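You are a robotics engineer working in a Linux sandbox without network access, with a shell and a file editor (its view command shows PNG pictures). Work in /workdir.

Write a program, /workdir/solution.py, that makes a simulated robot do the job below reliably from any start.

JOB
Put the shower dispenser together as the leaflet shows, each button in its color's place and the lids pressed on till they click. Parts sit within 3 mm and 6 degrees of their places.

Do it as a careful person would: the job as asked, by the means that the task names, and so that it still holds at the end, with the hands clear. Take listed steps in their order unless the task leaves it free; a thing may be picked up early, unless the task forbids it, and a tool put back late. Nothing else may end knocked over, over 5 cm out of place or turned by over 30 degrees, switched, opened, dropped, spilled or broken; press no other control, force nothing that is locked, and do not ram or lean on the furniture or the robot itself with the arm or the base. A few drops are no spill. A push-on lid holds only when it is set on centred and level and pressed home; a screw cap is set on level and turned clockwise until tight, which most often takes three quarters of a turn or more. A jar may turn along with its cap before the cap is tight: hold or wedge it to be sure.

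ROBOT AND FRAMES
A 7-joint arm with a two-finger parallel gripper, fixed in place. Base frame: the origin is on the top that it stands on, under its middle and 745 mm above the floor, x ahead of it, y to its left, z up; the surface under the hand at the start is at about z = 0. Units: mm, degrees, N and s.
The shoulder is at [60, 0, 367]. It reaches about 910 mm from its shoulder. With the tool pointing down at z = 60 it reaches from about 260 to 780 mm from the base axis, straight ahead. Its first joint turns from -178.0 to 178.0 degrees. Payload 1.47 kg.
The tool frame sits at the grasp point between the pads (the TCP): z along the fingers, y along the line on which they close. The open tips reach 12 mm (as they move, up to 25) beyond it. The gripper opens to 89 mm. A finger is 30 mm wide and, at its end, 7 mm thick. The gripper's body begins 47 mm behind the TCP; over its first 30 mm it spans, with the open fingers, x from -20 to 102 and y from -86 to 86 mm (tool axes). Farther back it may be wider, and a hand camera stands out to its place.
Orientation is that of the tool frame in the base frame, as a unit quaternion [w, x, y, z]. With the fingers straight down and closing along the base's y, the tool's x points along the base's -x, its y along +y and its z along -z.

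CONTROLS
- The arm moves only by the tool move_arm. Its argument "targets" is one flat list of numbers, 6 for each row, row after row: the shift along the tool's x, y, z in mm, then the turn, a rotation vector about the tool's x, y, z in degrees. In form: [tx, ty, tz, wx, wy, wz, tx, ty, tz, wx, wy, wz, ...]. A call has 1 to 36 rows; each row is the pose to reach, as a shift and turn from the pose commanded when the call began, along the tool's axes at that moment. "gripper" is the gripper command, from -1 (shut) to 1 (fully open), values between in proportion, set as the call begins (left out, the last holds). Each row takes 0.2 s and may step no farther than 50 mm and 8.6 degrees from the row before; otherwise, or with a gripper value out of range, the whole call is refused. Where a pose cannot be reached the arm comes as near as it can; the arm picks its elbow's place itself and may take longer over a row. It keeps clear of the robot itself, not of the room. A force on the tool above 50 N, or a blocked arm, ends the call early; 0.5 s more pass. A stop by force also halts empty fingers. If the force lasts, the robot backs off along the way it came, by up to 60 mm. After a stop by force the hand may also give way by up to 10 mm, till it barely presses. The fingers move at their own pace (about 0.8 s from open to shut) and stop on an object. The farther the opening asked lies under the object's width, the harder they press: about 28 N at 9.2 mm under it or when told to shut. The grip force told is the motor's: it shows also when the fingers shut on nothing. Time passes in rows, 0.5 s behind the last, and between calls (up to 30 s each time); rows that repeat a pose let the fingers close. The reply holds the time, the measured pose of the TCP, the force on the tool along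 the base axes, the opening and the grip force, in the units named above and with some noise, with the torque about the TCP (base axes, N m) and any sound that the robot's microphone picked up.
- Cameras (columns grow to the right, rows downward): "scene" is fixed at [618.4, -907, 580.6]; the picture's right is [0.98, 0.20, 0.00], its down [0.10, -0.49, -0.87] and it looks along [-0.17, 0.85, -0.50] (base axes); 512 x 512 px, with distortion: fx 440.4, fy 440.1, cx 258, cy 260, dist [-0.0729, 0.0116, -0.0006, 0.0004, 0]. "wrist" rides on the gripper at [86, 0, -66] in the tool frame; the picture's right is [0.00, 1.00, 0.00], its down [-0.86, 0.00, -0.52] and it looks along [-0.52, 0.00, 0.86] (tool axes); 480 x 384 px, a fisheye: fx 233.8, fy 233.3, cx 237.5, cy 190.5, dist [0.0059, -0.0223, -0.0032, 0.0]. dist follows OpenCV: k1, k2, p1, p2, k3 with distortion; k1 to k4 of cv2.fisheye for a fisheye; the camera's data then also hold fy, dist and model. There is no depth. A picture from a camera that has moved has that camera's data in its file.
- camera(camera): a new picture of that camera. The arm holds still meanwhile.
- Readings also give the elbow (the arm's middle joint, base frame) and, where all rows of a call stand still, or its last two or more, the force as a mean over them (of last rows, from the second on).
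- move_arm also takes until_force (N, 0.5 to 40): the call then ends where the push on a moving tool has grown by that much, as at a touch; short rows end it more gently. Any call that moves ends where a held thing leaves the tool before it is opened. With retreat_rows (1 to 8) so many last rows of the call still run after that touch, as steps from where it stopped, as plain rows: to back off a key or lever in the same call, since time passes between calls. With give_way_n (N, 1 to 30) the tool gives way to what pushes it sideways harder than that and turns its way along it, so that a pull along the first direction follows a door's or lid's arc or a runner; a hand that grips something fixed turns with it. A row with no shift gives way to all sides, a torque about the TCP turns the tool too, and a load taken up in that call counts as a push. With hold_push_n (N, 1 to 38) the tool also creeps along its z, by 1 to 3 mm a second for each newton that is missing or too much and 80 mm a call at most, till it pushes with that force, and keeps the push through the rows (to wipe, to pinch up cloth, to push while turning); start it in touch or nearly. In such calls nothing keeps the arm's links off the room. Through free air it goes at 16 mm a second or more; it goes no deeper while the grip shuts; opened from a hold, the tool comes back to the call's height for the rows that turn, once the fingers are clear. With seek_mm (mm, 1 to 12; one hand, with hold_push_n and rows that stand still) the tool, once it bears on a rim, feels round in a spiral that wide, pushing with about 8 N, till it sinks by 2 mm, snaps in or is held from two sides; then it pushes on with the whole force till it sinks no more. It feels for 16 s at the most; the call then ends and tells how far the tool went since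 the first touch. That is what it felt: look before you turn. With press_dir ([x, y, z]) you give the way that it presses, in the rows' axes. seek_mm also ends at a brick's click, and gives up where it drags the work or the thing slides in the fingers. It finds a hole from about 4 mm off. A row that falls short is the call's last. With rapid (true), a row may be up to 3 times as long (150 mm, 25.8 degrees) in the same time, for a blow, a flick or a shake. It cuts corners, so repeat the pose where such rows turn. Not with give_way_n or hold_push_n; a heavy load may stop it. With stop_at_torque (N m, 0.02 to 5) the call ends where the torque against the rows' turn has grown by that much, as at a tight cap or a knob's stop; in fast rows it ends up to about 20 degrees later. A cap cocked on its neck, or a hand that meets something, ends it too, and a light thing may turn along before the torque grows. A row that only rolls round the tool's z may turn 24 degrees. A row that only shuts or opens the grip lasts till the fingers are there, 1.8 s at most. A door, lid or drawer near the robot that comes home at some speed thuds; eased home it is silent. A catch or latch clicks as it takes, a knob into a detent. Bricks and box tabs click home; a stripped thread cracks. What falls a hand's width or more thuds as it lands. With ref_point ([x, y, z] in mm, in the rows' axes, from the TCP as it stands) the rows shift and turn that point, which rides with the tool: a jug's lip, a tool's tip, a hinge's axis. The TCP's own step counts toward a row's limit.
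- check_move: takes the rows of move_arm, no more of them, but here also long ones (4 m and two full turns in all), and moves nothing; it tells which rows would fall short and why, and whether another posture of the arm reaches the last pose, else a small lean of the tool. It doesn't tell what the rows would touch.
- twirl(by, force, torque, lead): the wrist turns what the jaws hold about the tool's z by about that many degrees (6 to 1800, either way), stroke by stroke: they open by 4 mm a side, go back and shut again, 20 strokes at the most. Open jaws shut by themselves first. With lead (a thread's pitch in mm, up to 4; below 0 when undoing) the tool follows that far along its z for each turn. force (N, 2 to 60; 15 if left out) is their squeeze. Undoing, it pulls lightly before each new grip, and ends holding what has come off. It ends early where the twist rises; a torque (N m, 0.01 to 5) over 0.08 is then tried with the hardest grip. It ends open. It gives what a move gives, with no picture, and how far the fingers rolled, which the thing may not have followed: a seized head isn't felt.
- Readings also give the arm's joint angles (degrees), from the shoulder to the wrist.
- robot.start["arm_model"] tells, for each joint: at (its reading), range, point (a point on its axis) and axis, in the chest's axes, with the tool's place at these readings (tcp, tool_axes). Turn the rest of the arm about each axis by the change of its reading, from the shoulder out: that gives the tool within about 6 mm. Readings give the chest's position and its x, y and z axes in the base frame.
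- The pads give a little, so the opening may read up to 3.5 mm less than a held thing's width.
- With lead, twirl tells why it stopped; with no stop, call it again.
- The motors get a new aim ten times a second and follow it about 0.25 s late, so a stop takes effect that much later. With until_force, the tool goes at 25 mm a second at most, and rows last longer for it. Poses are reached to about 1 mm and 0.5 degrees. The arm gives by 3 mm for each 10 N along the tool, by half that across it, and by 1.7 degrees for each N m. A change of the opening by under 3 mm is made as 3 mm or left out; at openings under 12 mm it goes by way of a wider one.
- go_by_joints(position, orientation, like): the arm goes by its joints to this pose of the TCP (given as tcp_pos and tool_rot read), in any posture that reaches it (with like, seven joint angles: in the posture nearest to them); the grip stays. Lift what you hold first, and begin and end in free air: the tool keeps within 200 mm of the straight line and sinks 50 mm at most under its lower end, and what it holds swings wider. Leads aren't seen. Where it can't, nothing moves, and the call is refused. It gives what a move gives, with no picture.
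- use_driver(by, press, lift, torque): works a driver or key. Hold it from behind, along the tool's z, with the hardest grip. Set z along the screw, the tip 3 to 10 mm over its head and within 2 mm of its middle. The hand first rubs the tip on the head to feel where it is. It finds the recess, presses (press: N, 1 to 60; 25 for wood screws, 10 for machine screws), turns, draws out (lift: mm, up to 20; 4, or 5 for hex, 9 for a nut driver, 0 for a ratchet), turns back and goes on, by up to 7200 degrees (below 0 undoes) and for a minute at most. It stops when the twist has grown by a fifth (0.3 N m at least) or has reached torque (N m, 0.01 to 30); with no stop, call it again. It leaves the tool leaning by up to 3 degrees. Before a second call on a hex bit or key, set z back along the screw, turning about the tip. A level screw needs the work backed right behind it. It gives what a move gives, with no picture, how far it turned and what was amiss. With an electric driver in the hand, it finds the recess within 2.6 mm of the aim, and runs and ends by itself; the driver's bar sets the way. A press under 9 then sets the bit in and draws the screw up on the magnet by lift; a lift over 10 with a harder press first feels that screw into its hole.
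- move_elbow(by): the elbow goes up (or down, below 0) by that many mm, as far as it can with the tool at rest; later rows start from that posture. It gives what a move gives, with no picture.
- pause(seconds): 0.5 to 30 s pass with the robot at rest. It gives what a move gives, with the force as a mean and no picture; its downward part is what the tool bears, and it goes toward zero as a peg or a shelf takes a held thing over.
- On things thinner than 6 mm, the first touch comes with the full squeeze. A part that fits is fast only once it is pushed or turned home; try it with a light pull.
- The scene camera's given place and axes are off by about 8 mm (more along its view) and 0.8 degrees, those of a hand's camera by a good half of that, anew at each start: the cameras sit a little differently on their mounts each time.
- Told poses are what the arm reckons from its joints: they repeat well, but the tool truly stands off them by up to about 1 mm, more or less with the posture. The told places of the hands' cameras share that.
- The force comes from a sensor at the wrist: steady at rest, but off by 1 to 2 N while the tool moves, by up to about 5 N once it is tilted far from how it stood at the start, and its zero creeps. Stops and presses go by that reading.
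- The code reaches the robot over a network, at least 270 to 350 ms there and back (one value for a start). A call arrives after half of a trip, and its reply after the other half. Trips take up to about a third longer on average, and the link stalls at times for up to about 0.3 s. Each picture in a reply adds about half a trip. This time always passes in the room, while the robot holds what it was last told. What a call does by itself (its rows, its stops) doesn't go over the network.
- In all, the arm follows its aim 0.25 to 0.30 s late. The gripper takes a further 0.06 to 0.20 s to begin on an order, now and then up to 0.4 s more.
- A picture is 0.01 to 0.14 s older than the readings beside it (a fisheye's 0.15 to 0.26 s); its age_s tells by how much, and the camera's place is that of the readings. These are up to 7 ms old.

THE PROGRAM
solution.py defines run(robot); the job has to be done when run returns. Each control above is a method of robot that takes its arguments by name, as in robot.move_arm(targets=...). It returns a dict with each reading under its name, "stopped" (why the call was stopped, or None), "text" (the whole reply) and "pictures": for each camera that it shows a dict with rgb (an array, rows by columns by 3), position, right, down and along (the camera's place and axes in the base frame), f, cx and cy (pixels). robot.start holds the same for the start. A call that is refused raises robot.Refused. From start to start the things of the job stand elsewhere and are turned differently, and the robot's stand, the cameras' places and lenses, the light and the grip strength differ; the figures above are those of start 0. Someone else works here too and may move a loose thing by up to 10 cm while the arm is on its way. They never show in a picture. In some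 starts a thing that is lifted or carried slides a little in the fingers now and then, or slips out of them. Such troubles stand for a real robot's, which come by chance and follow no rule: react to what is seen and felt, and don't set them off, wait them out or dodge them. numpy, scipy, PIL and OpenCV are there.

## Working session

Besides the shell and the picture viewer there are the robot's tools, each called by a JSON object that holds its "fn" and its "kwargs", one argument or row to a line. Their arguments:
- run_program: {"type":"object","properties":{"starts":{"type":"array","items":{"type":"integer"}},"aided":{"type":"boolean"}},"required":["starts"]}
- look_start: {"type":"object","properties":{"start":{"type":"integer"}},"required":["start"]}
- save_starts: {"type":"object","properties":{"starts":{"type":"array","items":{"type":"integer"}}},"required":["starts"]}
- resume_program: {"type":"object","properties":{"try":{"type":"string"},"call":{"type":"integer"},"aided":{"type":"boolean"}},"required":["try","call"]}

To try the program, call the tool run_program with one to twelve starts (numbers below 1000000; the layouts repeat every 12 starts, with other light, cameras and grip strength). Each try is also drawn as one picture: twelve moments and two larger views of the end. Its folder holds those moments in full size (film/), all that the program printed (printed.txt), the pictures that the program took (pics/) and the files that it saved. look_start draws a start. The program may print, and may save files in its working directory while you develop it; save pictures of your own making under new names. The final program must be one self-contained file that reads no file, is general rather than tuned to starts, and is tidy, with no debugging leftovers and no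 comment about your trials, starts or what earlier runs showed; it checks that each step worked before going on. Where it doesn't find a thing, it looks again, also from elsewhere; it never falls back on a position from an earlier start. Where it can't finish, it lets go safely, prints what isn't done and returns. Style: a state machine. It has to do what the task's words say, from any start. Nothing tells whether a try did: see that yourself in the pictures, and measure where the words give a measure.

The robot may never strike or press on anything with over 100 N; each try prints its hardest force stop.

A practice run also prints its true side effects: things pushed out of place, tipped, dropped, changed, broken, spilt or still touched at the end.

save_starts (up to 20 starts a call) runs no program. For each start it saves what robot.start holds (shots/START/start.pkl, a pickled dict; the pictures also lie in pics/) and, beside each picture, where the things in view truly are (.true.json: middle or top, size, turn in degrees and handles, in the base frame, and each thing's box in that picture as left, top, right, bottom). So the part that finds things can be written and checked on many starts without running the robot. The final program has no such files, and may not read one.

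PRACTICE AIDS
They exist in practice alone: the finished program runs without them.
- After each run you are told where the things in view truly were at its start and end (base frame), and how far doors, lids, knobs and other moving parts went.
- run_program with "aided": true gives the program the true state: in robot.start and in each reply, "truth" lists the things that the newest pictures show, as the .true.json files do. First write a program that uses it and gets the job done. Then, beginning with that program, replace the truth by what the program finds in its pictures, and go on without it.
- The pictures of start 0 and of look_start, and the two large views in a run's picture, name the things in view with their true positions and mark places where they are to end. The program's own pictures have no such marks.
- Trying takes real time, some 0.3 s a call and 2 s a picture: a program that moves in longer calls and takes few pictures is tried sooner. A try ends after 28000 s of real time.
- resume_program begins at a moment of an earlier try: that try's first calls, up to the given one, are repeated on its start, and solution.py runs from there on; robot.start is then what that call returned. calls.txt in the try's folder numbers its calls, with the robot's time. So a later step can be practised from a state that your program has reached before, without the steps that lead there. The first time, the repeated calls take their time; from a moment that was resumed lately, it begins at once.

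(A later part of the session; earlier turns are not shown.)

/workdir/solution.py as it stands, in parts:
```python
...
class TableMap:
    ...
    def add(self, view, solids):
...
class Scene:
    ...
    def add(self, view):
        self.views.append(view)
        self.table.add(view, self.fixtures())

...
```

```bash
cd /workdir && cat src/d_plan.py src/e_arm.py
```

```text
# ---------------------------------------------------------------- kinematics and clearance

SHOULDER = np.array([60.0, 0.0, 367.0])
UPPER_ARM = np.array([52.5, 0.0, 293.0])
FOREARM = np.array([77.5, 0.0, -342.5])
WRIST_TO_TCP = np.array([76.0, 0.0, -246.8])
JOINT_LOW = np.array([-175.0, -116, -175, -3, -175, -95, -175])
JOINT_HIGH = np.array([175.0, 118, 175, 181, 175, 178, 175])
CHANCE = np.random.default_rng()
FLIP = np.diag([1.0, -1.0, -1.0])
LINK_BOXES = [np.array([[-35, 90, -55, 55, 130, 335]], float), np.array([[-45, 120, -55, 55, -385, 50]], float),
              np.array([[-45, 118, -50, 50, -100, 60]], float)]


def tool_axes(heading, lean=0.0):
    """Fingers down, the camera looking towards `heading`; `lean` tips the fingers that way too."""
    return rot(2, heading) @ rot(1, -lean) @ np.diag([-1.0, 1.0, -1.0])


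def link_frames(q):
    """Origins and axes of the upper arm, forearm, wrist and tool for rows of joint angles."""
    upper = rot(2, q[:, 0]) @ rot(1, q[:, 1]) @ rot(2, q[:, 2])
    fore = upper @ rot(1, q[:, 3] - 180)
    hand = fore @ rot(2, -q[:, 4]) @ rot(1, q[:, 5])
    elbow = SHOULDER + upper @ UPPER_ARM
    wrist = elbow + fore @ FOREARM
    return [(np.tile(SHOULDER, (len(q), 1)), upper), (elbow, fore), (wrist, hand),
            (wrist + hand @ WRIST_TO_TCP, hand @ rot(2, -q[:, 6]) @ FLIP)]


def tool_at(q):
    origins, axes = link_frames(np.array([q]))[-1]
    return Pose(origins[0], axes[0])


def postures(tool):
    """Joint angles that reach a tool pose, found for a sweep of the last joint, and how awkward they are."""
    q7 = np.arange(-168.0, 169.0, 3.0)
    hand = tool.R @ FLIP @ rot(2, q7)
    span = tool.p - hand @ WRIST_TO_TCP - SHOULDER
    a, b = norm(UPPER_ARM), norm(FOREARM)
    cosine = (a * a + b * b - norm(span) ** 2) / (2 * a * b)
    q7, hand, span, cosine = (v[np.abs(cosine) < 1] for v in (q7, hand, span, cosine))
    bend = np.degrees(np.arccos(cosine) - np.arcsin(UPPER_ARM[0] / a) - np.arcsin(FOREARM[0] / b))
    fore = rot(1, -bend)
    line = unit(UPPER_ARM + fore @ FOREARM)
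    side = np.cross(Y, line)
    span, pitch_axis = unit(span), hand[:, :, 1]
    along = (pitch_axis * span).sum(1)
    across = pitch_axis - along[:, None] * span
    k = -(fore[:, :, 2] * line).sum(1) * along / ((fore[:, :, 2] * side).sum(1) * norm(across) + 1e-9)
    up = unit(Z - span * span[:, 2:])
    found, swivels = [], []
    for sign in (1, -1):
        out = k[:, None] * unit(across) + sign * np.sqrt(np.maximum(1 - k * k, 0))[:, None] * np.cross(span, unit(across))
        upper = np.stack([out, np.cross(span, out), span], -1) @ np.stack([side, np.cross(line, side), line], -2)
        wrist = np.swapaxes(upper @ fore, 1, 2) @ hand
        q1, q2, q3, q5, q6 = np.degrees([
            np.arctan2(upper[:, 1, 2], upper[:, 0, 2]), np.arccos(np.clip(upper[:, 2, 2], -1, 1)),
            np.arctan2(upper[:, 2, 1], -upper[:, 2, 0]), np.arctan2(wrist[:, 0, 1], wrist[:, 1, 1]),
            np.arctan2(-wrist[:, 2, 0], wrist[:, 2, 2])])
        swivel = np.degrees(np.arccos(np.clip(-(out * up).sum(1), -1, 1)))
        for shoulder in ([q1, q2, q3], [wrap(q1 + 180), -q2, wrap(q3 + 180)]):
            found.append(np.stack([*shoulder, 180 - bend, q5, q6, q7], 1)[np.abs(k) <= 1])
            swivels.append(swivel[np.abs(k) <= 1])
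    q, swivel = np.concatenate(found), np.concatenate(swivels)
    room = np.minimum(q - JOINT_LOW, JOINT_HIGH - q)
    cost = ((swivel / 35) ** 2 + (np.maximum(22 - room, 0) ** 2).sum(1) / 150 + (q[:, 2] / 110) ** 2
            + (q[:, 4] / 110) ** 2 + (np.maximum(45 - q[:, 3], 0) / 15) ** 2 + np.clip(6 - np.abs(q[:, 5]) / 6, 0, 3)
            + (q[:, 5] < 0))
    usable = (room > 4).all(1) & (swivel < 75) & (q[:, 3] > 27)
    order = np.argsort(cost[usable])
    return q[usable][order], cost[usable][order]


def placed_boxes(origins, axes, boxes):
    """Centres, axes and half sizes of boxes that ride on each of several frames."""
    centres = origins[:, None] + np.einsum("nij,kj->nki", axes, (boxes[:, 0:6:2] + boxes[:, 1:6:2]) / 2)
    halves = np.tile((boxes[:, 1:6:2] - boxes[:, 0:6:2]) / 2, (len(origins), 1))
    return centres.reshape(-1, 3), np.repeat(axes, len(boxes), 0), halves


class Obstacles:
    """Boxes to keep off, from (pose, boxes, margin) triples."""

    FAR = 60.0

    def __init__(self, solids):
        self.solids = list(solids)
        parts = [placed_boxes(pose.p[None], pose.R[None], boxes) for pose, boxes, _ in self.solids]
        self.centres, self.axes, self.halves = (np.concatenate(column) for column in zip(*parts))
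        self.margins = np.concatenate([np.full(len(boxes), margin) for _, boxes, margin in self.solids])

    def clearance(self, origins, axes, boxes):
        """For each frame, the least gap (by separating axes) between its boxes and the obstacles."""
        centres, frames, halves = placed_boxes(origins, axes, boxes)
        offset = np.einsum("abi,bij->abj", centres[:, None] - self.centres, self.axes)
        rough = norm(np.maximum(np.abs(offset) - self.halves, 0)) - norm(halves)[:, None] - self.margins
        a, b = np.nonzero(rough < self.FAR)
        t, mine, theirs = offset[a, b], halves[a], self.halves[b]
        R = np.swapaxes(self.axes[b], 1, 2) @ frames[a]
        own = np.swapaxes(R, 1, 2)
        crosses = np.cross(np.eye(3)[None, :, None], own[:, None]).reshape(-1, 9, 3)
        tests = unit(np.concatenate([np.broadcast_to(np.eye(3), own.shape), own, crosses], 1))
        gaps = np.abs(tests @ t[..., None]) - np.abs(tests) @ theirs[..., None] - np.abs(tests @ R) @ mine[..., None]
        gaps = np.where(norm(tests) > 0.5, gaps[..., 0], -np.inf).max(1) - self.margins[b]
        least = np.full(len(origins), self.FAR)
        np.minimum.at(least, a // len(boxes), gaps)
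        return least

    def hand_clearance(self, origins, axes, opening, load=None):
        """The same for the hand at some tool frames; `load` is a held shape and its pose in the tool."""
        least = self.clearance(origins, axes, np.concatenate([finger_boxes(opening), PALM, FITTINGS]))
        if load:
            shape, held = load
            least = np.minimum(least, self.clearance(origins + axes @ held.p, axes @ held.R, shape.bulk))
        return least

    def tool_clearance(self, tools, opening, load=None):
        return self.hand_clearance(np.array([t.p for t in tools]), np.array([t.R for t in tools]), opening, load).min()

    def link_clearance(self, q):
        frames = link_frames(q)
        return np.min([self.clearance(*frame, boxes) for frame, boxes in zip(frames, LINK_BOXES)], 0)

    def reach(self, tool, near=None):
        """Postures for a tool pose whose links stay clear, one of each family, the easiest first, with costs."""
        q, cost = postures(tool)
        if near is not None and len(q):
            apart = posture_gap(q, near)
            q, cost = q[apart < 50], (cost + (apart / 25) ** 2)[apart < 50]
        if not len(q):
            return []
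        clear = self.link_clearance(q)
        cost = np.where(clear > 0, cost + (np.maximum(30 - clear, 0) / 15) ** 2, np.inf)
        found = []
        while cost.min() < np.inf and len(found) < 6:
            best = cost.argmin()
            found.append((q[best], cost[best]))
            cost[np.abs(q - q[best]).max(1) < 100] = np.inf
        return found

    def joint_path(self, start, goal, opening, load, allowed):
        """A free path through `allowed` postures, from two trees grown towards each other, or None.

        With a load it keeps low, so that a part that slips does not fall far."""
        ends = np.array([start, goal])
        hand_margin = min(15.0, self.hand_clearance(*link_frames(ends)[-1], opening, load).min() - 4)
        link_margin = min(8.0, self.link_clearance(ends).min() - 4)

        def advance(a, b, obstacles=self):
            """The postures on the line from a to b as far as it is free, and whether that is all the way."""
            q = np.linspace(a, b, int(joint_travel(a, b) / 25) + 2)[1:]
            for first in range(0, len(q), 12):
                some = q[first:first + 12]
                clear = ((obstacles.hand_clearance(*link_frames(some)[-1], opening, load) > hand_margin)
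                         & (obstacles.link_clearance(some) > link_margin) & allowed(some))
                if not clear.all():
                    return q[:first + clear.argmin()], False
            return q, True

        if not allowed(ends).all():
            return None
        path = [start, goal]
        if not advance(start, goal)[1]:
            found = itertools.takewhile(bool, (grown(ends, advance) for _ in range(3 if load else 1)))
            path = min((shortened(way, lambda a, b: advance(a, b)[1]) for way in found),
                       key=lambda way: joint_travel(np.array(way[:-1]), way[1:]).sum(), default=None)
        if path and load:
            wide = Obstacles((pose, boxes, margin + 20 * (boxes is not GROUND)) for pose, boxes, margin in self.solids)
            path = sunk(path, lambda a, b: advance(a, b, wide)[1])
        return path


class Tree:
    """Postures that are joined to a root by free lines."""

    def __init__(self, root, advance):
        self.nodes, self.parents, self.advance = root[None], [None], advance

    def grow(self, aim):
        """Grows from the nearest node towards a posture; returns whether it got there."""
        parent = joint_travel(self.nodes, aim).argmin()
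        line, arrived = self.advance(self.nodes[parent], aim)
        for node in line[::-8][::-1] if arrived else line[-2::-8][::-1]:
            self.nodes = np.vstack([self.nodes, node])
            self.parents.append(parent)
            parent = len(self.nodes) - 1
        return arrived

    def branch(self):
        """The postures from the newest node to the root."""
        chain = [len(self.nodes) - 1]
        while chain[-1]:
            chain.append(self.parents[chain[-1]])
        return list(self.nodes[chain])


def easy_postures(ends, count=900):
    """Random postures: all round the shoulder with the fingers down, and about the line between two postures."""
    q = CHANCE.uniform([-172, -45, 0, 70, 0, 0, ends[:, 6].min()], [172, 40, 0, 172, 0, 0, ends[:, 6].max()], (count, 7))
    q[:, 2] = CHANCE.normal(0, 35, count)
    down = link_frames(q)[1][1][:, 2]
    q[:, 4], q[:, 5] = np.degrees([np.arctan2(-down[:, 1], down[:, 0]), np.arccos(down[:, 2])])
    between = ends[0] + np.clip(CHANCE.uniform(-0.3, 1.3, (count, 1)), 0, 1) * (ends[1] - ends[0])
    between += CHANCE.normal(0, [1, 1, 1, 1, 0.7, 1, 0.7], (count, 7)) * np.linspace(10, 35, count)[:, None]
    q = np.stack([between, q], 1).reshape(-1, 7)
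    return q[((q > JOINT_LOW) & (q < JOINT_HIGH)).all(1)]


def grown(ends, advance):
    """A path on which two trees from two postures meet, or None."""
    trees = [Tree(end, advance) for end in ends]
    for aim in easy_postures(ends):
        small, large = sorted(trees, key=lambda tree: len(tree.nodes))
        count = len(small.nodes)
        small.grow(aim)
        if len(small.nodes) > count and large.grow(small.nodes[-1]):
            return trees[0].branch()[::-1] + trees[1].branch()[1:]
    return None


def shortened(path, free):
    """A path pulled tighter: its corners are drawn towards the line between their neighbours, or left out."""
    for _ in range(4):
        for k in range(len(path) - 2, 0, -1):
            before, corner, after = path[k - 1:k + 2]
            if free(before, after):
                del path[k]
                continue
            share = joint_travel(before, corner) / (joint_travel(before, corner) + joint_travel(corner, after))
            pull = before + share * (after - before) - corner
            for mask in (0.5, np.arange(7) >= 4, np.arange(7) == 6, 0.6 * (np.arange(7) % 2), 0.6 * (np.arange(7) % 2 == 0)):
                if free(before, path[k] + mask * pull) and free(path[k] + mask * pull, after):
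                    path[k], pull = path[k] + mask * pull, (1 - mask) * pull
    return path


def lowered(q, drop):
    """A posture near by that holds the tool lower, or the same posture if there is none."""
    goal, low = tool_at(q).shifted(-drop * Z), q
    for _ in range(4):
        tool = tool_at(low)
        J = np.array([tool.twist_to(tool_at(low + step)) for step in np.eye(7)]).T
        low = low + np.linalg.pinv(J, 1e-3) @ tool.twist_to(goal)
    within = (low > JOINT_LOW + 4).all() and (low < JOINT_HIGH - 4).all() and low[3] > 27
    return low if within and np.abs(low - q).max() < 25 and max(tool_at(low).gap(goal)) < 5 else q


def sunk(path, free):
    """A path that is drawn down wherever there is room under it."""
    nodes = [path[0]]
    for start, end in zip(path, path[1:]):
        tcp = link_frames(np.linspace(start, end, 9))[-1][0]
        nodes += list(np.linspace(start, end, int(norm(np.diff(tcp, axis=0)).sum() / 110) + 2)[1:])
    for drop in (50, 50, 50, 25, 25, 12):
        for k in range(1, len(nodes) - 1):
            low = lowered(nodes[k], drop)
            if free(nodes[k - 1], low) and free(low, nodes[k + 1]):
                nodes[k] = low
    for k in range(len(nodes) - 2, 0, -1):
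        before, node, after = nodes[k - 1:k + 2]
        straight = joint_travel(before, node) + joint_travel(node, after) < joint_travel(before, after) + 0.01
        if straight or tool_at((before + after) / 2).p[2] < tool_at(node).p[2] + 20 and free(before, after):
            del nodes[k]
    return nodes


def posture_gap(q, other):
    """The largest joint difference; joints 1 and 3 count as one while they line up."""
    step = q - other
    apart = np.abs(step)
    apart[:, 0] = np.abs(step[:, 0] + step[:, 2] * np.cos(np.radians(other[1])))
    apart[:, 2] *= max(abs(np.sin(np.radians(other[1]))), 0.3)
    return apart.max(1)


def joint_travel(start, end):
    """A rough bound in mm on how far the hand moves between two postures."""
    return norm((end - start) * [9, 9, 7, 8, 4, 5, 2])


# ---------------------------------------------------------------- the arm


EVERYWHERE = np.zeros(3), np.inf


def around(point):
    return point * [1, 1, 0], 220.0


class Setback(Exception):
    """A step did not work out; `focus` is the centre and radius of what needs a new look, if anything."""

    def __init__(self, reason, focus=None):
        super().__init__(reason)
        self.focus = focus


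class Arm:
    """Moves the robot in the base frame and keeps its latest readings.

    `load` is the held shape with its pose in the tool frame, or None. `clicked` is set when a snap is heard."""

    WIDE = 88.9

    def __init__(self, robot):
        self.robot = robot
        self.mount = np.zeros(7)
        self.load = None
        self.grip_width = 0.0
        self.clicked = False
        self.take_readings(robot.start)

    def take_readings(self, reply):
        w, x, y, z = reply["tool_rot"]
        self.pose = Pose(reply["tcp_pos"], Rotation.from_quat([x, y, z, w]).as_matrix())
        self.joints = np.array(reply["joint angles"], float)
        self.opening = float(reply["width"])
        self.force = np.array(reply["ft_force"], float)
        self.clicked |= bool(re.search("heard:.*(snap|click)", reply["text"]))
        if self.load and self.opening < self.grip_width - 5:
            name, self.load = self.load[0].name, None
            raise Setback(f"the {name} slipped out of the fingers", around(self.pose.p))
        return reply["stopped"]

    def rows(self, target, step):
        twist = self.pose.twist_to(target)
        count = int(np.clip(np.ceil(norm(twist[:3]) / step), 1, 30))
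        count = int(max(count, np.ceil(norm(twist[:3]) / 48), np.ceil(norm(twist[3:]) / 8)))
        return [twist * (k + 1) / count for k in range(count)]

    def move(self, target, step=25.0, settle=1, opening=None, **options):
        """A straight move; returns why it was stopped, or None."""
        rows = self.rows(target, step)
        if opening is not None:
            options["gripper"] = float(np.clip(2 * opening / self.WIDE - 1, -1, 1))
        return self.take_readings(self.robot.move_arm(targets=np.ravel(rows + rows[-1:] * settle).tolist(), **options))

    def can_run(self, rows):
        return "would fall short: row" not in self.robot.check_move(targets=np.ravel(rows).tolist())["text"]

    def reach(self, target, **options):
        """A straight move that has to arrive."""
        stopped = self.move(target, **options)
        distance, angle = self.pose.gap(target)
        if distance > 5 or angle > 3:
            raise Setback(f"the arm fell {distance:.0f} mm short ({stopped})", around(self.pose.p))

    def shift(self, shift):
        """A short step without any turn, after which the force is read at rest."""
        return self.take_readings(self.robot.move_arm(targets=[*(shift @ self.pose.R).tolist(), 0, 0, 0] * 3))

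    def set_opening(self, opening):
        self.move(self.pose, settle=4, opening=opening)

    def follow(self, path):
        """Goes along a joint path in legs short enough to stay near their straight lines.

        Returns the posture at which that failed, or None."""
        for start, end in zip(path, path[1:]):
            for q in np.linspace(start, end, self.legs(start, end) + 1)[1:]:
                before, tool = self.pose, tool_at(q)
                x, y, z, w = Rotation.from_matrix(tool.R).as_quat().tolist()
                try:
                    reply = self.robot.go_by_joints(position=tool.p.tolist(), orientation=[w, x, y, z], like=q.tolist())
                    if self.take_readings(reply) and self.pose.gap(tool)[0] > 5:
                        self.give_up_way(before, reply["stopped"])
                except self.robot.Refused:
                    if not self.trace(q):
                        return q
                if posture_gap(self.joints[None], q)[0] > (40 if np.allclose(q, path[-1]) else 15):
                    return q
        return None

    def give_up_way(self, before, reason):
        """Backs off a little towards where the hand came from."""
        back = before.p - self.pose.p
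        self.move(self.pose.shifted(unit(back) * min(norm(back), 40)), step=10)
        raise Setback(f"the arm was stopped on its way ({reason})", around(self.pose.p))

    def trace(self, q):
        """Takes the tool along the curve that it would follow if the joints went straight to a posture near by."""
        if np.abs(q - self.joints)[:6].max() > 100:
            return False
        count = int(max(joint_travel(self.joints, q) / 20, np.abs(q - self.joints).sum() / 6)) + 1
        tools = [tool_at(between) for between in np.linspace(self.joints, q, count + 1)[1:]]
        for first in range(0, count, 20):
            before, rows = self.pose, [self.pose.twist_to(tool) for tool in tools[first:first + 20]]
            if not self.can_run(rows):
                return False
            if stopped := self.take_readings(self.robot.move_arm(targets=np.ravel(rows).tolist())):
                self.give_up_way(before, stopped)
        return True

    @staticmethod
    def legs(start, end):
        for count in range(1, 8):
            tcp = link_frames(np.linspace(start, end, 2 * count + 1))[-1][0]
            bulge = tcp[1::2] - (tcp[:-1:2] + tcp[2::2]) / 2
            if norm(bulge).max() < 90 and bulge[:, 2].min() > -25:
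                break
        return count

    def look(self):
        view = View(self.robot.camera(camera="wrist")["pictures"]["wrist"], self.opening, self.mount)
        self.pose = view.tool
        return view
```

```bash
cd /workdir && cat src/f_table.py src/j_scene.py
```

```text
# ---------------------------------------------------------------- the table top

BASE = Pose()
SURVEY_HEIGHT = 470.0


class TableMap:
    """Where the wooden top lies and where things stand on it, gathered from several pictures.

    A cell is `covered` if all pictures of it show something else than wood, and `suspect` if all but one do."""

    CELL, HALF = 5.0, 1100.0

    def __init__(self):
        axis = np.arange(-self.HALF, self.HALF + 1, self.CELL)
        self.shape = (len(axis), len(axis))
        self.points = grid(axis, axis, [2.0])
        self.wood = np.zeros(len(self.points), bool)
        self.open = np.zeros(len(self.points), bool)
        self.under_plate = box_distance(self.points + MOUNT[0, 4] * Z, MOUNT[:1]) < 10
        self.frame, self.half = BASE, np.zeros(2)
        self.forget()

    def forget(self):
        """Drops what is known of the things on the top."""
        self.covered, self.suspect = np.ones((2, len(self.points)), np.float32)
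        self.looks = np.zeros(len(self.points))

    def add(self, view, solids):
        slant = norm(self.points[:, :2] - view.eye[:2]) / view.eye[2]
        cells = np.flatnonzero(slant < (2.2 if view.fisheye else 5.0))
        cells = cells[view.sees(self.points[cells], solids)]
        past = cells[view.sample(view.unlike_wall, self.points[cells]) > 0.5]
        self.wood[cells] |= view.sample(view.foreign, self.points[cells]) < 0.3
        self.wood[past], self.open[past] = False, True
        if view.fisheye:
            cells = cells[(slant[cells] < 1.2) | self.under_plate[cells] & (view.eye[2] < SURVEY_HEIGHT / 2)]
            foreign = view.sample(cv2.dilate(view.foreign, np.ones((3, 3))), self.points[cells])
            self.covered[cells], self.suspect[cells], _ = np.sort([self.covered[cells], self.suspect[cells], foreign], 0)
            self.looks[cells] += 1
        self._outline()

    def _outline(self):
        wood = cv2.morphologyEx(self.wood.reshape(self.shape).astype(np.uint8), cv2.MORPH_OPEN, np.ones((7, 7)))
        _, labels = cv2.connectedComponents(cv2.dilate(wood, np.ones((9, 9))))
        labels = labels.ravel() * wood.ravel()
        near = labels[(norm(self.points) < 700) & (labels > 0)]
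        if not len(near):
            return
        top = self.points[labels == np.bincount(near).argmax(), :2]
        _, _, angle = cv2.minAreaRect(top.astype(np.float32))
        local = top @ rot(2, angle)[:2, :2]
        low, high = np.percentile(local, [0.3, 99.7], axis=0)
        self.frame = Pose.flat(0, 0, angle) @ Pose((*(low + high) / 2, 0))
        self.half = (high - low) / 2

    def match(self, inside, outside, free):
        """The pose at which the box `inside` lies best on covered, `free` cells and the box `outside` on wood."""
        known = (self.looks > 0) & (self.inset(self.points) > 0)
        covered = np.where(known, np.where(free, 2 * self.covered - 1, -1), 0).astype(np.float32).reshape(self.shape)
        wood = np.where(known, 1 - self.covered, 0).astype(np.float32).reshape(self.shape)
        axis = np.arange(-280, 281, self.CELL)
        offsets, best = grid(axis, axis, [1.0]), (-np.inf, None)
        for yaw in range(0, 360, 3):
            core, rim = (box_distance(offsets @ rot(2, yaw), np.array([[*box, 0, 2.0]])) < 0 for box in (inside, outside))
            kernels = [(k / k.sum()).astype(np.float32).reshape(len(axis), -1) for k in (core, rim & ~core)]
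            score = (cv2.filter2D(covered, -1, kernels[0]) + 0.5 * cv2.filter2D(wood, -1, kernels[1])).ravel()
            if score.max() > best[0]:
                best = score.max(), Pose.flat(*self.points[score.argmax(), :2], yaw)
        return best[1]

    def thickness(self, cells):
        """How deep each cell lies inside a set of cells."""
        depth = cv2.distanceTransform(cells.reshape(self.shape).astype(np.uint8), cv2.DIST_L2, 5)
        return cv2.blur(depth, (3, 3)).ravel() * cells

    def inset(self, points):
        """How far points lie inside the table's edges."""
        return (self.half - np.abs(self.frame.to_local(points)[..., :2])).min(-1)

    def surround(self):
        """Low boxes all round the top, which hide whatever shows past its edges."""
        (x, y), far = self.half, 3000.0
        return self.frame, np.array([[x, far, -far, far, -9, 3], [-far, -x, -far, far, -9, 3],
                                     [-far, far, y, far, -9, 3], [-far, far, -far, -y, -9, 3]])

    def walls(self):
        """Boxes beyond the edges: a wall right there, unless the floor or another table was seen past the edge."""
        plate, seen = self.frame.to_local(box_corners(MOUNT[0])), self.frame.to_local(self.points[self.open])
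        walls = []
        for axis, sign in itertools.product((0, 1), (-1, 1)):
            beyond = sign * seen[:, axis] - self.half[axis]
            past = (beyond > 100) & (beyond < 200) & (np.abs(seen[:, 1 - axis]) < self.half[1 - axis])
            clear = past.sum() * self.CELL ** 2 > 15000
            if (sign * plate[:, axis]).max() > self.half[axis] - 30:
                limits = [(450 if clear else 280, 2000)]
            else:
                limits = [(50, 290), (170, 2000)] if clear else [(15, 2000)]
            for gap, height in limits:
                box = np.array([-3000.0, 3000, -3000, 3000, -100, height])
                box[2 * axis:2 * axis + 2] = sorted([sign * (self.half[axis] + gap), sign * 3000])
                walls.append(box)
        return np.array(walls)

    def plate_edges(self, focus):
        """Points under the edges of the robot's plate, the nearest to a focus first, each with the heading to look in by."""
        x0, x1, y0, y1 = MOUNT[0, :4] + [30, -30, 30, -30]
        edges = [((x, y), heading) for y, heading in ((y0, 90), (y1, -90)) for x in np.linspace(x0, x1, 3)]
        edges += [((x, y), heading) for x, heading in ((x0, 0), (x1, 180)) for y in np.linspace(y0, y1, 3)]
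        edges = [(np.array([*point, 15]), heading) for point, heading in edges]
        return sorted([edge for edge in edges if self.inset(edge[0]) > 0], key=lambda edge: norm(edge[0] - focus))

    def survey_poses(self, focus, radius, solids):
        """Overhead tool poses with the area in mm^2 that each would show of the top not yet seen twice, best first."""
        wanted = (self.looks < 2) & (self.inset(self.points) > 20) & (norm(self.points - focus) < radius)
        points = self.points[wanted & (norm(self.points - SHOULDER * X) < 920)][::23]
        choices = []
        for bearing, reach in itertools.product(range(0, 360, 15), (260, 330, 450, 600, 720)):
            R = tool_axes(bearing + 180, -31.0 if reach > 400 else -18.0)
            eye = SHOULDER * X + rot(2, bearing) @ X * reach + SURVEY_HEIGHT * Z
            tool = Pose(eye - R @ WRIST_CAMERA.p, R)
            sight = (tool @ WRIST_CAMERA).to_local(points)
            slope = sight[:, :2] / np.maximum(sight[:, 2:], 1)
            slant = norm(points[:, :2] - eye[:2]) / eye[2]
            seen = (slant < 1.0) & (slope[:, 1] > -0.95) & (slope[:, 1] < 0.45)
            for pose, boxes in solids:
                seen[seen] = ~sight_blocked(pose.to_local(points[seen]), pose.to_local(eye), boxes, 3.0)
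            if self.inset(eye) > 0:
                choices.append(((1.2 - 0.4 * slant[seen]).sum() * 23 * self.CELL ** 2, tool))
        return sorted(choices, key=lambda choice: -choice[0])


# ---------------------------------------------------------------- what is where

ON_STAND = np.array([1.5, 1.5, 2.0, 1.0, 1.0, 2.0])
ASTRAY = np.array([4.0, 4.0, 4.0, 6.0, 6.0, 8.0])


class Seat:
    """A part's place on the stand. The part first meets its guides `entry` mm above it.

    It is brought there at the height `hover`, aimed `lead` mm in front of it, pushed home with
    `press` N at most, and lowered no farther than to `stop` mm above it."""

    def __init__(self, shape, bay, y, z, entry, hover, lead, press, stop):
        self.shape, self.bay = shape, bay
        self.entry, self.hover, self.lead, self.press, self.stop = entry, hover, lead, press, stop
        self.local = Pose((BAYS[bay], y, z))
        self.hue = None
        self.filled = self.clicked = False

    def tipped(self, angle):
        """The part's pose on the stand when the pump of its bay tips forward."""
        hinge = Pose((BAYS[self.bay], SEAT_Y - 20, SEAT_Z))
        return hinge @ Pose(R=rot(0, angle)) @ hinge.inv() @ self.local

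    def strays(self):
        """Poses on the stand in which the part may have come to rest beside its place."""
        if self.shape is BUTTON:
            return [self.tipped(angle) for angle in (15, 26, 37, 48)] + [self.local.shifted(self.entry * Z)]
        yaws = (0, 22, 45, -22) if self.shape is LID else (0, 15, -15)
        poses = [self.local @ Pose.flat(x, y, yaw, min(self.entry, 8)) for x, y, yaw in grid([0, -8, 8], [0, -8, 8], yaws)]
        if self.shape is PUMP:
            nose_down = Pose((0, 21, PLATE_Z + 54.5), rot(0, 90))
            poses += [Pose.flat(BAYS[self.bay] + x, -38 - abs(yaw) / 4, yaw) @ nose_down
                      for x, yaw in grid([0, -6, 6], range(-36, 37, 12))]
        return poses + [self.local.shifted(self.entry * Z)]

    def takes(self, part, seats):
        if part.shape is not self.shape or part.hue is None:
            return part.shape is self.shape
        coloured = [seat for seat in seats if seat.hue is not None]
        return self is max(coloured, key=lambda seat: seat.hue @ part.hue, default=None)

    def __str__(self):
        return f"{('left', 'middle', 'right')[self.bay]} {self.shape.name}"


class Scene:
    """The table, the stand with its seats in the leaflet's order, the leaflet and the loose parts.

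    `failed` lists tool poses that have led nowhere, and `handled` the shapes that have been picked up."""

    def __init__(self):
        self.table = TableMap()
        self.views = []
        self.stand = self.leaflet = None
        self.loose = []
        self.failed = []
        self.handled = set()
        self.seats = [Seat(shape, bay, *place) for shape, *place in (
            (PUMP, SEAT_Y, SEAT_Z, 6.0, 140.0, 0.2, 6.0, -5.0),
            (BUTTON, SEAT_Y - 47.1, SEAT_Z + 6.6, 22.7, 135.0, 1.4, 1.5, 0.4),
            (CHAMBER, SEAT_Y, SEAT_Z + 34, 36.0, 185.0, 0.0, 8.0, -5.0),
            (LID, SEAT_Y, SEAT_Z + 117.2, 6.8, 215.0, 0.0, 26.0, -5.0)) for bay in range(3)]

    @property
    def easel(self):
        return self.leaflet @ LEAFLET_ON_EASEL.inv()

    def built(self):
        return [(self.stand @ seat.local, seat.shape.bulk) for seat in self.seats if seat.filled]

    def fixtures(self):
        solids = [(BASE, MOUNT)]
        if self.leaflet:
            solids += [(self.leaflet, LEAFLET.bulk), (self.easel, EASEL)]
        return solids + ([(self.stand, STAND.bulk), *self.built()] if self.stand else [])

    def others(self, part=None):
        return [(other.pose, other.shape.bulk) for other in self.loose if other is not part]

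    def around_part(self, part=None):
        """What hides a loose part, or shows beside it."""
        return self.screens() if part and part.level else self.fixtures() + self.others(part) + [self.table.surround()]

    def obstacles(self, without=None, floor=1.0, margin=1.5):
        """Everything but one loose part; until the leaflet and the stand are found, all under their height."""
        solids = [(BASE, GROUND, floor if self.leaflet and self.stand else 290.0)]
        solids += [(pose, boxes, margin) for pose, boxes in self.fixtures() + self.others(without)]
        return Obstacles(solids + [(self.table.frame, self.table.walls(), 0.0)])

    def seats_for(self, part):
        return [seat for seat in self.seats if not seat.filled and seat.takes(part, self.seats)]

    def unmoved(self, shape, pose, least):
        """Whether the stand or the leaflet has been found, and no picture tells against its pose."""
        if not pose:
            return False
        solids = [(BASE, MOUNT)] + (self.built() if self.stand else [])
        views = [view for view in self.views if view.sees(pose.to_world(shape.corners), solids).mean() > 0.6]
        return not views or agreement(shape, fit(shape, pose, views, solids), views, solids)[0] > least

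    def refit_stand(self, views):
        stand = fit(STAND, self.stand, views, [(BASE, MOUNT), *self.built()], FLAT)
        if agreement(STAND, stand, views, [(BASE, MOUNT), *self.built()])[0] < 0.4:
            raise Setback("the stand is not where it was seen", around(self.stand.p))
        self.stand = stand

    def screens(self, without=None):
        """What hides things on the stand."""
        return [(BASE, MOUNT), (self.stand, STAND.boxes[:3])] + [
            (self.stand @ seat.local, seat.shape.boxes) for seat in self.seats if seat.filled and seat is not without]

    def shows(self, seat, pose, views):
        """How well pictures show the part of a seat at some pose, from 0 to 1. A lid has to hide what is under it."""
        share = agreement(seat.shape, pose, views, self.screens(seat))[0]
        if seat.shape is LID:
            top = pose.to_world(grid(np.linspace(-19, 19, 9), np.linspace(-19, 19, 9), [21]))
            unevenness = [view.sample(view.chroma, top[seen])[:, 2].std() for view in views
                          if (seen := view.sees(top, self.screens(seat))).mean() > 0.5]
            share -= 1.5 * np.clip(np.mean(unevenness or [0]) - 0.1, 0, 0.2)
        return share

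    def seated(self, seat, views):
        """How well pictures show a part sitting in a seat."""
        target = self.stand @ seat.local
        pose = fit(seat.shape, target, views, self.screens(seat), spread=ON_STAND, frame=target)
        distance, angle = target.gap(oriented(seat.shape, pose, views, self.screens(seat), 7.0))
        spigot = 0.08 * detail(PUMP, pose, views, self.screens(seat)) if seat.shape is PUMP else 0
        return (self.shows(seat, pose, views) + spigot) * (distance < 4 and angle < 5)

    def occupant(self, seat, views):
        """How well pictures show the part of a seat there, and that part if it lies beside its place."""
        best = (self.seated(seat, views), None)
        least = max(best[0] + 0.1, 0.47)
        for pose in [self.stand @ local for local in seat.strays() if best[0] < 0.5]:
            pose = fit(seat.shape, pose, views, self.screens(seat), spread=ASTRAY, frame=pose, reaches=(6, 4, 3, 2, 1.5))
            pose = oriented(seat.shape, pose, views, self.screens(seat), 7.0)
            share = self.shows(seat, pose, views)
            if share > max(least, best[0]) and max((self.stand @ seat.local).gap(pose)) > 4:
                best = share, Part(seat.shape, pose, SEAT_Z, seat)
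        return best

    def review(self, views):
        """Brings up to date which seats are filled and what lies astray on the stand, from the top down."""
        self.loose = [part for part in self.loose if not part.level]
        for shape in reversed(KIT):
            covers = [seat for seat in self.seats if seat.filled and seat.shape in (BUTTON, CHAMBER)]
            covers += [part.seat for part in self.loose if part.seat]
            free = []
            for seat in (seat for seat in self.seats if seat.shape is shape):
                if shape is PUMP and any(cover.bay == seat.bay for cover in covers):
                    seat.filled = True
                elif seat.filled:
                    self.enter(seat, *self.occupant(seat, views), least=0.38)
                elif shape in self.handled:
                    free.append(seat)
            sought = sum(seat.shape is shape for seat in self.missing())
            found = [(seat, *self.occupant(seat, views)) for seat in free if sought]
            for trial in sorted(found, key=lambda trial: -trial[1])[:sought]:
                self.enter(*trial, least=0.47)
        if not any(part.level for part in self.loose) and any(seat.shape is BUTTON for seat in self.missing()):
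            self.search_plate(views)

    def enter(self, seat, share, stray, least):
        seat.filled = not stray and share > least
        seat.clicked &= seat.filled
        self.loose += [stray] if stray else []

    def search_plate(self, views):
        """Looks for a button that has fallen onto the plate in front of the pumps."""
        spots = self.stand.to_world(grid(np.arange(-116, 117, 4), np.arange(-62, -15, 4), [PLATE_Z]))
        seen = np.array([view.sees(spots + 8 * Z, self.screens()) for view in views])
        vivid = (seen * [view.sample(view.vivid, spots + 8 * Z) for view in views]).sum(0) / (seen.sum(0) + 1)
        part = vivid.max() > 0.4 and recognise(spots[vivid.argmax()], views, self.screens(), [BUTTON])
        if part and any(seat.takes(part, self.seats) for seat in self.missing()):
            self.loose.append(part)

    def step(self):
        """The shape that the leaflet's current step is about, or None when all is in place."""
        return next((seat.shape for seat in self.seats if not seat.filled), None)

    def missing(self):
        """The free seats for which no part is known to lie anywhere."""
        free = [seat for seat in self.seats if not seat.filled]
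        for part in self.loose:
            taken = next((seat for seat in free if seat.takes(part, self.seats)), None)
            free = [seat for seat in free if seat is not taken]
        return free

    def add(self, view):
        self.views.append(view)
        self.table.add(view, self.fixtures())

    def redraw(self, mount):
        self.table.forget()
        for view in self.views:
            view.set_mount(mount)
            self.table.add(view, self.fixtures())

    def footprint(self, pose, boxes, margin):
        near = np.flatnonzero(norm(self.table.points - pose.p) < 400)
        heights = np.array([[0, 0, 0], [0, 0, 15], [0, 0, 30]])
        covered = np.zeros(len(self.table.points), bool)
        covered[near] = box_distance(pose.to_local(self.table.points[near, None] + heights), boxes).min(1) < margin
        return covered

    def find_leaflet(self):
        self.leaflet, free = None, np.ones(len(self.table.points), bool)
        pose = self.table.match([-205, 205, 0, 130], [-235, 235, -30, 60], free) @ LEAFLET_ON_EASEL
        pose = fit(LEAFLET, pose, self.views, self.fixtures(), reaches=(10, 8, 6, 4, 3, 2))
        self.leaflet = pose if agreement(LEAFLET, pose, self.views, self.fixtures())[0] > 0.3 else None
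        return self.leaflet

    def find_stand(self, calibrate):
        """Finds the stand in the overviews, either way round."""
        self.stand, mount = None, self.views[0].mount
        free = ~self.footprint(self.easel, np.array([[-215, 215, 0, 300, 0, 10.0]]), 5)
        rough, best = self.table.match([-120, 120, -65, 65], [-140, 140, -85, 85], free), (0.35, None, mount)
        for yaw in (0, 180):
            pose = rough @ Pose.flat(0, 0, yaw)
            for _ in range(2):
                pose = fit(STAND, pose, self.views, self.fixtures(), FLAT, reaches=WIDE_REACHES, calibrate=calibrate)
            built = [(pose @ seat.local, seat.shape.bulk) for seat in self.seats if seat.filled]
            share = agreement(STAND, pose, self.views, self.fixtures() + built)[0]
            best = max(best, (share, pose, self.views[0].mount), key=lambda trial: trial[0])
            for view in self.views:
                view.set_mount(mount)
        _, self.stand, mount = best
        self.redraw(mount)
        return self.stand

    def read_leaflet(self, views):
        """Takes the buttons' colours, from left to right, from the leaflet's plan view."""
        bars = [self.leaflet.to_world(grid(x + np.linspace(-14, 14, 15), [0], np.linspace(34, 54, 11))) for x in PLAN_BARS]
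        solids = [solid for solid in self.fixtures() if solid[1] is not EASEL and solid[0] is not self.leaflet]
        views = [view for view in views if view.sees(np.vstack(bars), solids).all()
                 and unit(self.leaflet.to_local(view.eye))[1] < -0.3]
        for view in sorted(views, key=lambda view: norm(view.eye - bars[1][0])):
            hues = [hue([(view, bar)]) for bar in bars]
            if all(h is not None for h in hues) and all(a @ b < 0.8 for a, b in itertools.combinations(hues, 2)):
                for seat in self.seats:
                    seat.hue = hues[seat.bay] if seat.shape is BUTTON else None
                return True
        return False

    def find_parts(self, focus, radius):
        """Makes out the loose parts anew around a focus, and wherever else the top is covered by something unknown."""
        table = self.table
        cells = [norm(table.points - part.spot).argmin() for part in self.loose]
        self.loose = [part for part, cell in zip(self.loose, cells) if part.level or not table.looks[cell]
                      or table.covered[cell] > 0.5 and (norm(part.spot - focus) > radius or table.looks[cell] < 2)]
        inset, covered = table.inset(table.points), table.covered > 0.5
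        surest_first = covered & (inset > 50), covered, (table.suspect > 0.5) & (table.looks > 2)
        unknown = (table.looks > 0) & (inset > 12)
        unknown &= ~self.footprint(self.stand, STAND.bulk[:1], 8) & ~self.footprint(self.easel, EASEL[:1], 8)
        for pose, boxes in self.others():
            unknown &= ~self.footprint(pose, boxes, 14)
        for _ in range(30):
            thickness = next((depth for cells in surest_first if (depth := table.thickness(unknown & cells)).max() >= 1), None)
            if thickness is None or not self.missing():
                break
            spot = table.points[thickness.argmax()] * [1, 1, 0]
            solids = self.around_part()
            part = recognise(spot, clearest(self.views, spot, solids, 3), solids)
            unknown &= norm(table.points - spot) > 18
            before = self.missing()
            if part and self.obstacles(floor=-50).clearance(part.pose.p[None], part.pose.R[None], part.shape.bulk)[0] > -6:
                self.loose.append(part)
                unknown &= ~self.footprint(part.pose, part.shape.bulk, 14)
                if self.missing() == before:
                    self.loose.pop()
```

```bash
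cd /workdir && python3 - <<'E'
import ast,re,collections
s=open('solution.py').read(); t=ast.parse(s)
words=collections.Counter(re.findall(r'[A-Za-z_][A-Za-z_0-9]*',s))
names=set()
for n in ast.walk(t):
    if isinstance(n,(ast.FunctionDef,ast.ClassDef)): names.add(n.name)
    if isinstance(n,ast.Name) and isinstance(n.ctx,ast.Store): names.add(n.id)
    if isinstance(n,ast.Attribute) and isinstance(n.ctx,ast.Store): names.add(n.attr)
    if isinstance(n,ast.arg): names.add(n.arg)
print([n for n in names if words[n]<2])
for f in ast.walk(t):
    if isinstance(f,ast.FunctionDef):
        st={n.id for n in ast.walk(f) if isinstance(n,ast.Name) and isinstance(n.ctx,ast.Store)}|{a.arg for a in f.args.args}
        ld={n.id for n in ast.walk(f) if isinstance(n,ast.Name) and isinstance(n.ctx,ast.Load)}
        if st-ld-{'_','self'}: print(f.name,st-ld-{'_','self'})
print(max(len(l) for l in s.split('\n')), len(s.split('\n')))
E
grep -n "print(\|open(\|pickle\|truth\|TODO" solution.py; rm -rf dev/src_050; cp -r src dev/src_050; df -h /workdir | tail -1
```

```text
['__matmul__', '__str__']
132 2237
1606:    def footprint(self, pose, boxes, margin):
1623:        free = ~self.footprint(self.easel, np.array([[-215, 215, 0, 300, 0, 10.0]]), 5)
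1661:        unknown &= ~self.footprint(self.stand, STAND.bulk[:1], 8) & ~self.footprint(self.easel, EASEL[:1], 8)
1663:            unknown &= ~self.footprint(pose, boxes, 14)
1675:                unknown &= ~self.footprint(part.pose, part.shape.bulk, 14)
1706:                print(f"Setback: {setback}.")
1715:        print(f"Not done: {', '.join(left)}." if left else "The dispenser is put together.")
1806:            print(f"Setback: {setback}.")
/dev/vda        252G   14G   68G  18% /
```

{"fn": "run_program", "kwargs": {
  "starts": [81,82,83,84,85,86]
}}

```text
start 81: the program ran to its end; ended at 1194 s after 689 calls; force stops 0; side effects: none; picture: runs/050_start81/film.png
truly, at the start (base frame, mm): dispenser stand middle [338.0, 213.0, 61.0], turned -86.0 degrees; pump middle [159.0, 208.0, 21.0], turned 11.0 degrees; soap chamber middle [540.0, 50.0, 45.0], turned -144.0 degrees; pump middle [45.0, 277.0, 21.0], turned 176.0 degrees; purple button middle [144.0, 287.0, 15.0], turned -11.0 degrees; soap chamber middle [575.0, 458.0, 45.0], turned -94.0 degrees; pump middle [-79.0, 288.0, 21.0], turned 171.0 degrees; green button middle [196.0, 370.0, 15.0], turned 79.0 degrees; soap chamber middle [534.0, 300.0, 45.0], turned -53.0 degrees; chamber lid middle [374.0, 414.0, 11.0], turned -8.0 degrees; chamber lid middle [718.0, 281.0, 11.0], turned -10.0 degrees; chamber lid middle [798.0, 388.0, 11.0], turned -35.0 degrees
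truly, at the end (base frame, mm): dispenser stand middle [338.0, 213.0, 61.0], turned -86.0 degrees; pump middle [331.0, 291.0, 71.0], turned -85.0 degrees; orange button middle [298.0, 288.0, 72.0], turned -85.0 degrees; soap chamber middle [361.0, 137.0, 129.0], turned -86.0 degrees; pump middle [337.0, 214.0, 71.0], turned -86.0 degrees; purple button middle [303.0, 211.0, 72.0], turned -86.0 degrees; soap chamber middle [355.0, 215.0, 129.0], turned -86.0 degrees; pump middle [343.0, 136.0, 71.0], turned -86.0 degrees; green button middle [310.0, 133.0, 72.0], turned -86.0 degrees; soap chamber middle [349.0, 293.0, 129.0], turned -85.0 degrees; chamber lid middle [350.0, 215.0, 178.0], turned 94.0 degrees; chamber lid middle [356.0, 137.0, 178.0], turned -86.0 degrees; chamber lid middle [344.0, 292.0, 178.0], turned 95.0 degrees
Setback: the pump slipped out of the fingers.
Setback: the button is not where it was seen.
The dispenser is put together.

start 82: the program ran to its end; ended at 1096 s after 625 calls; force stops 0; side effects: none; picture: runs/050_start82/film.png
truly, at the start (base frame, mm): dispenser stand middle [284.0, 245.0, 61.0], turned 2.0 degrees; pump middle [-112.0, 392.0, 21.0], turned -119.0 degrees; orange button middle [-99.0, 265.0, 15.0], turned -64.0 degrees; soap chamber middle [285.0, 408.0, 45.0], turned 151.0 degrees; pump middle [172.0, 373.0, 21.0], turned 155.0 degrees; purple button middle [340.0, 106.0, 15.0], turned 118.0 degrees; soap chamber middle [497.0, 280.0, 45.0], turned -154.0 degrees; pump middle [32.0, 295.0, 21.0], turned 55.0 degrees; green button middle [-161.0, 180.0, 15.0], turned 66.0 degrees; soap chamber middle [583.0, 251.0, 45.0], turned 10.0 degrees; chamber lid middle [551.0, 460.0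, 11.0], turned -75.0 degrees; chamber lid middle [736.0, 289.0, 11.0], turned 155.0 degrees; chamber lid middle [449.0, 447.0, 11.0], turned 108.0 degrees; leaflet middle [-34.0, 540.0, 133.0], turned 0.0 degrees
truly, at the end (base frame, mm): dispenser stand middle [284.0, 246.0, 61.0], turned 2.0 degrees; pump middle [206.0, 241.0, 71.0], turned 1.0 degrees; orange button middle [207.0, 208.0, 72.0], turned 1.0 degrees; soap chamber middle [361.0, 265.0, 129.0], turned 1.0 degrees; pump middle [362.0, 246.0, 71.0], turned 2.0 degrees; purple button middle [285.0, 210.0, 72.0], turned 1.0 degrees; soap chamber middle [284.0, 263.0, 129.0], turned 1.0 degrees; pump middle [284.0, 244.0, 71.0], turned 1.0 degrees; green button middle [363.0, 213.0, 72.0], turned 2.0 degrees; soap chamber middle [206.0, 260.0, 129.0], turned 2.0 degrees; chamber lid middle [284.0, 258.0, 178.0], turned 1.0 degrees; chamber lid middle [206.0, 255.0, 178.0], turned -178.0 degrees; chamber lid middle [362.0, 260.0, 178.0], turned 91.0 degrees
The dispenser is put together.

start 83: the program ran to its end; ended at 1201 s after 690 calls; force stops 0; side effects: none; picture: runs/050_start83/film.png
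truly, at the start (base frame, mm): dispenser stand middle [34.0, 496.0, 61.0], turned -38.0 degrees; pump middle [-197.0, 21.0, 21.0], turned 151.0 degrees; orange button middle [-138.0, 309.0, 15.0], turned -15.0 degrees; soap chamber middle [38.0, 701.0, 45.0], turned -120.0 degrees; pump middle [-64.0, 252.0, 21.0], turned 167.0 degrees; purple button middle [-96.0, 419.0, 15.0], turned -33.0 degrees; soap chamber middle [448.0, 493.0, 45.0], turned -79.0 degrees; pump middle [-28.0, 363.0, 21.0], turned -121.0 degrees; green button middle [-262.0, 166.0, 15.0], turned -151.0 degrees; soap chamber middle [427.0, 604.0, 45.0], turned -102.0 degrees; chamber lid middle [243.0, 398.0, 11.0], turned -90.0 degrees; chamber lid middle [154.0, 640.0, 11.0], turned -84.0 degrees; chamber lid middle [241.0, 722.0, 11.0], turned -25.0 degrees; leaflet middle [-360.0, 374.0, 133.0], turned 41.0 degrees
truly, at the end (base frame, mm): dispenser stand middle [34.0, 496.0, 61.0], turned -38.0 degrees; pump middle [95.0, 447.0, 71.0], turned -37.0 degrees; orange button middle [-49.0, 515.0, 72.0], turned -38.0 degrees; soap chamber middle [44.0, 510.0, 129.0], turned -37.0 degrees; pump middle [33.0, 494.0, 71.0], turned -38.0 degrees; purple button middle [12.0, 467.0, 72.0], turned -38.0 degrees; soap chamber middle [106.0, 462.0, 129.0], turned -38.0 degrees; pump middle [-29.0, 542.0, 71.0], turned -38.0 degrees; green button middle [75.0, 421.0, 72.0], turned -37.0 degrees; soap chamber middle [-18.0, 556.0, 129.0], turned -38.0 degrees; chamber lid middle [103.0, 458.0, 178.0], turned 52.0 degrees; chamber lid middle [41.0, 506.0, 178.0], turned 53.0 degrees; chamber lid middle [-21.0, 553.0, 178.0], turned 143.0 degrees
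Setback: the button is not where it was seen.
Setback: the button slipped out of the fingers.
The dispenser is put together.

start 84: the program ran to its end; ended at 1130 s after 672 calls; force stops 0; side effects: none; picture: runs/050_start84/film.png
truly, at the start (base frame, mm): dispenser stand middle [370.0, -154.0, 61.0], turned -135.0 degrees; pump middle [166.0, 87.0, 21.0], turned 149.0 degrees; orange button middle [184.0, 224.0, 15.0], turned -41.0 degrees; soap chamber middle [575.0, -181.0, 45.0], turned -52.0 degrees; pump middle [489.0, 175.0, 21.0], turned -90.0 degrees; purple button middle [541.0, -54.0, 15.0], turned -73.0 degrees; soap chamber middle [375.0, 34.0, 45.0], turned 143.0 degrees; pump middle [106.0, 272.0, 21.0], turned 122.0 degrees; green button middle [472.0, 70.0, 15.0], turned -26.0 degrees; soap chamber middle [782.0, -226.0, 45.0], turned 35.0 degrees; chamber lid middle [596.0, -329.0, 11.0], turned 35.0 degrees; chamber lid middle [757.0, -58.0, 11.0], turned 113.0 degrees; chamber lid middle [462.0, -289.0, 11.0], turned 172.0 degrees; leaflet middle [306.0, 442.0, 133.0], turned -46.0 degrees
truly, at the end (base frame, mm): dispenser stand middle [369.0, -153.0, 61.0], turned -136.0 degrees; pump middle [424.0, -97.0, 71.0], turned -136.0 degrees; orange button middle [400.0, -73.0, 72.0], turned -136.0 degrees; soap chamber middle [326.0, -220.0, 129.0], turned -136.0 degrees; pump middle [368.0, -152.0, 71.0], turned -136.0 degrees; purple button middle [345.0, -128.0, 72.0], turned -136.0 degrees; soap chamber middle [437.0, -111.0, 129.0], turned -135.0 degrees; pump middle [312.0, -206.0, 71.0], turned -136.0 degrees; green button middle [289.0, -182.0, 72.0], turned -136.0 degrees; soap chamber middle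 [382.0, -166.0, 129.0], turned -136.0 degrees; chamber lid middle [379.0, -162.0, 178.0], turned 134.0 degrees; chamber lid middle [322.0, -217.0, 178.0], turned -136.0 degrees; chamber lid middle [434.0, -107.0, 178.0], turned -45.0 degrees
The dispenser is put together.

start 85: the program ran to its end; ended at 1052 s after 612 calls; force stops 0; side effects: none; picture: runs/050_start85/film.png
truly, at the start (base frame, mm): dispenser stand middle [351.0, 242.0, 61.0], turned 3.0 degrees; pump middle [376.0, 81.0, 21.0], turned 63.0 degrees; orange button middle [-25.0, 270.0, 15.0], turned 147.0 degrees; soap chamber middle [502.0, 438.0, 45.0], turned -139.0 degrees; pump middle [275.0, 375.0, 21.0], turned 68.0 degrees; purple button middle [-44.0, 391.0, 15.0], turned 151.0 degrees; soap chamber middle [716.0, 312.0, 45.0], turned -109.0 degrees; pump middle [91.0, 237.0, 21.0], turned 63.0 degrees; green button middle [38.0, 381.0, 15.0], turned -24.0 degrees; soap chamber middle [829.0, 157.0, 45.0], turned -127.0 degrees; chamber lid middle [572.0, 342.0, 11.0], turned -37.0 degrees; chamber lid middle [390.0, 410.0, 11.0], turned -142.0 degrees; chamber lid middle [494.0, 88.0, 11.0], turned -162.0 degrees
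truly, at the end (base frame, mm): dispenser stand middle [351.0, 242.0, 61.0], turned 3.0 degrees; pump middle [351.0, 241.0, 71.0], turned 3.0 degrees; orange button middle [275.0, 203.0, 72.0], turned 3.0 degrees; soap chamber middle [350.0, 259.0, 129.0], turned 3.0 degrees; pump middle [429.0, 245.0, 71.0], turned 3.0 degrees; purple button middle [353.0, 207.0, 72.0], turned 3.0 degrees; soap chamber middle [428.0, 264.0, 129.0], turned 3.0 degrees; pump middle [273.0, 237.0, 71.0], turned 3.0 degrees; green button middle [430.0, 211.0, 72.0], turned 3.0 degrees; soap chamber middle [272.0, 256.0, 129.0], turned 3.0 degrees; chamber lid middle [272.0, 251.0, 178.0], turned -177.0 degrees; chamber lid middle [350.0, 255.0, 178.0], turned 3.0 degrees; chamber lid middle [429.0, 259.0, 178.0], turned 3.0 degrees
Setback: the pump is not where it was seen.
The dispenser is put together.

start 86: the program ran to its end; ended at 1156 s after 646 calls; force stops 0; side effects: none; picture: runs/050_start86/film.png
truly, at the start (base frame, mm): dispenser stand middle [289.0, -389.0, 61.0], turned -173.0 degrees; pump middle [76.0, -215.0, 21.0], turned -52.0 degrees; orange button middle [252.0, 33.0, 15.0], turned -93.0 degrees; soap chamber middle [332.0, -539.0, 45.0], turned -173.0 degrees; pump middle [221.0, -256.0, 21.0], turned 120.0 degrees; purple button middle [112.0, -365.0, 15.0], turned 88.0 degrees; soap chamber middle [383.0, -640.0, 45.0], turned -178.0 degrees; pump middle [203.0, -136.0, 21.0], turned 10.0 degrees; green button middle [183.0, -4.0, 15.0], turned -87.0 degrees; soap chamber middle [279.0, -767.0, 45.0], turned -27.0 degrees; chamber lid middle [-6.0, -394.0, 11.0], turned 164.0 degrees; chamber lid middle [216.0, -532.0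, 11.0], turned -80.0 degrees; chamber lid middle [199.0, -691.0, 11.0], turned -3.0 degrees
truly, at the end (base frame, mm): dispenser stand middle [289.0, -389.0, 61.0], turned -173.0 degrees; pump middle [212.0, -397.0, 71.0], turned -173.0 degrees; orange button middle [363.0, -345.0, 72.0], turned -173.0 degrees; soap chamber middle [369.0, -396.0, 129.0], turned -173.0 degrees; pump middle [367.0, -378.0, 71.0], turned -173.0 degrees; purple button middle [285.0, -354.0, 72.0], turned -173.0 degrees; soap chamber middle [214.0, -416.0, 129.0], turned -173.0 degrees; pump middle [289.0, -387.0, 71.0], turned -173.0 degrees; green button middle [207.0, -363.0, 72.0], turned -173.0 degrees; soap chamber middle [292.0, -406.0, 129.0], turned -172.0 degrees; chamber lid middle [291.0, -401.0, 178.0], turned -172.0 degrees; chamber lid middle [368.0, -391.0, 178.0], turned 97.0 degrees; chamber lid middle [213.0, -411.0, 178.0], turned -83.0 degrees
The dispenser is put together.
```

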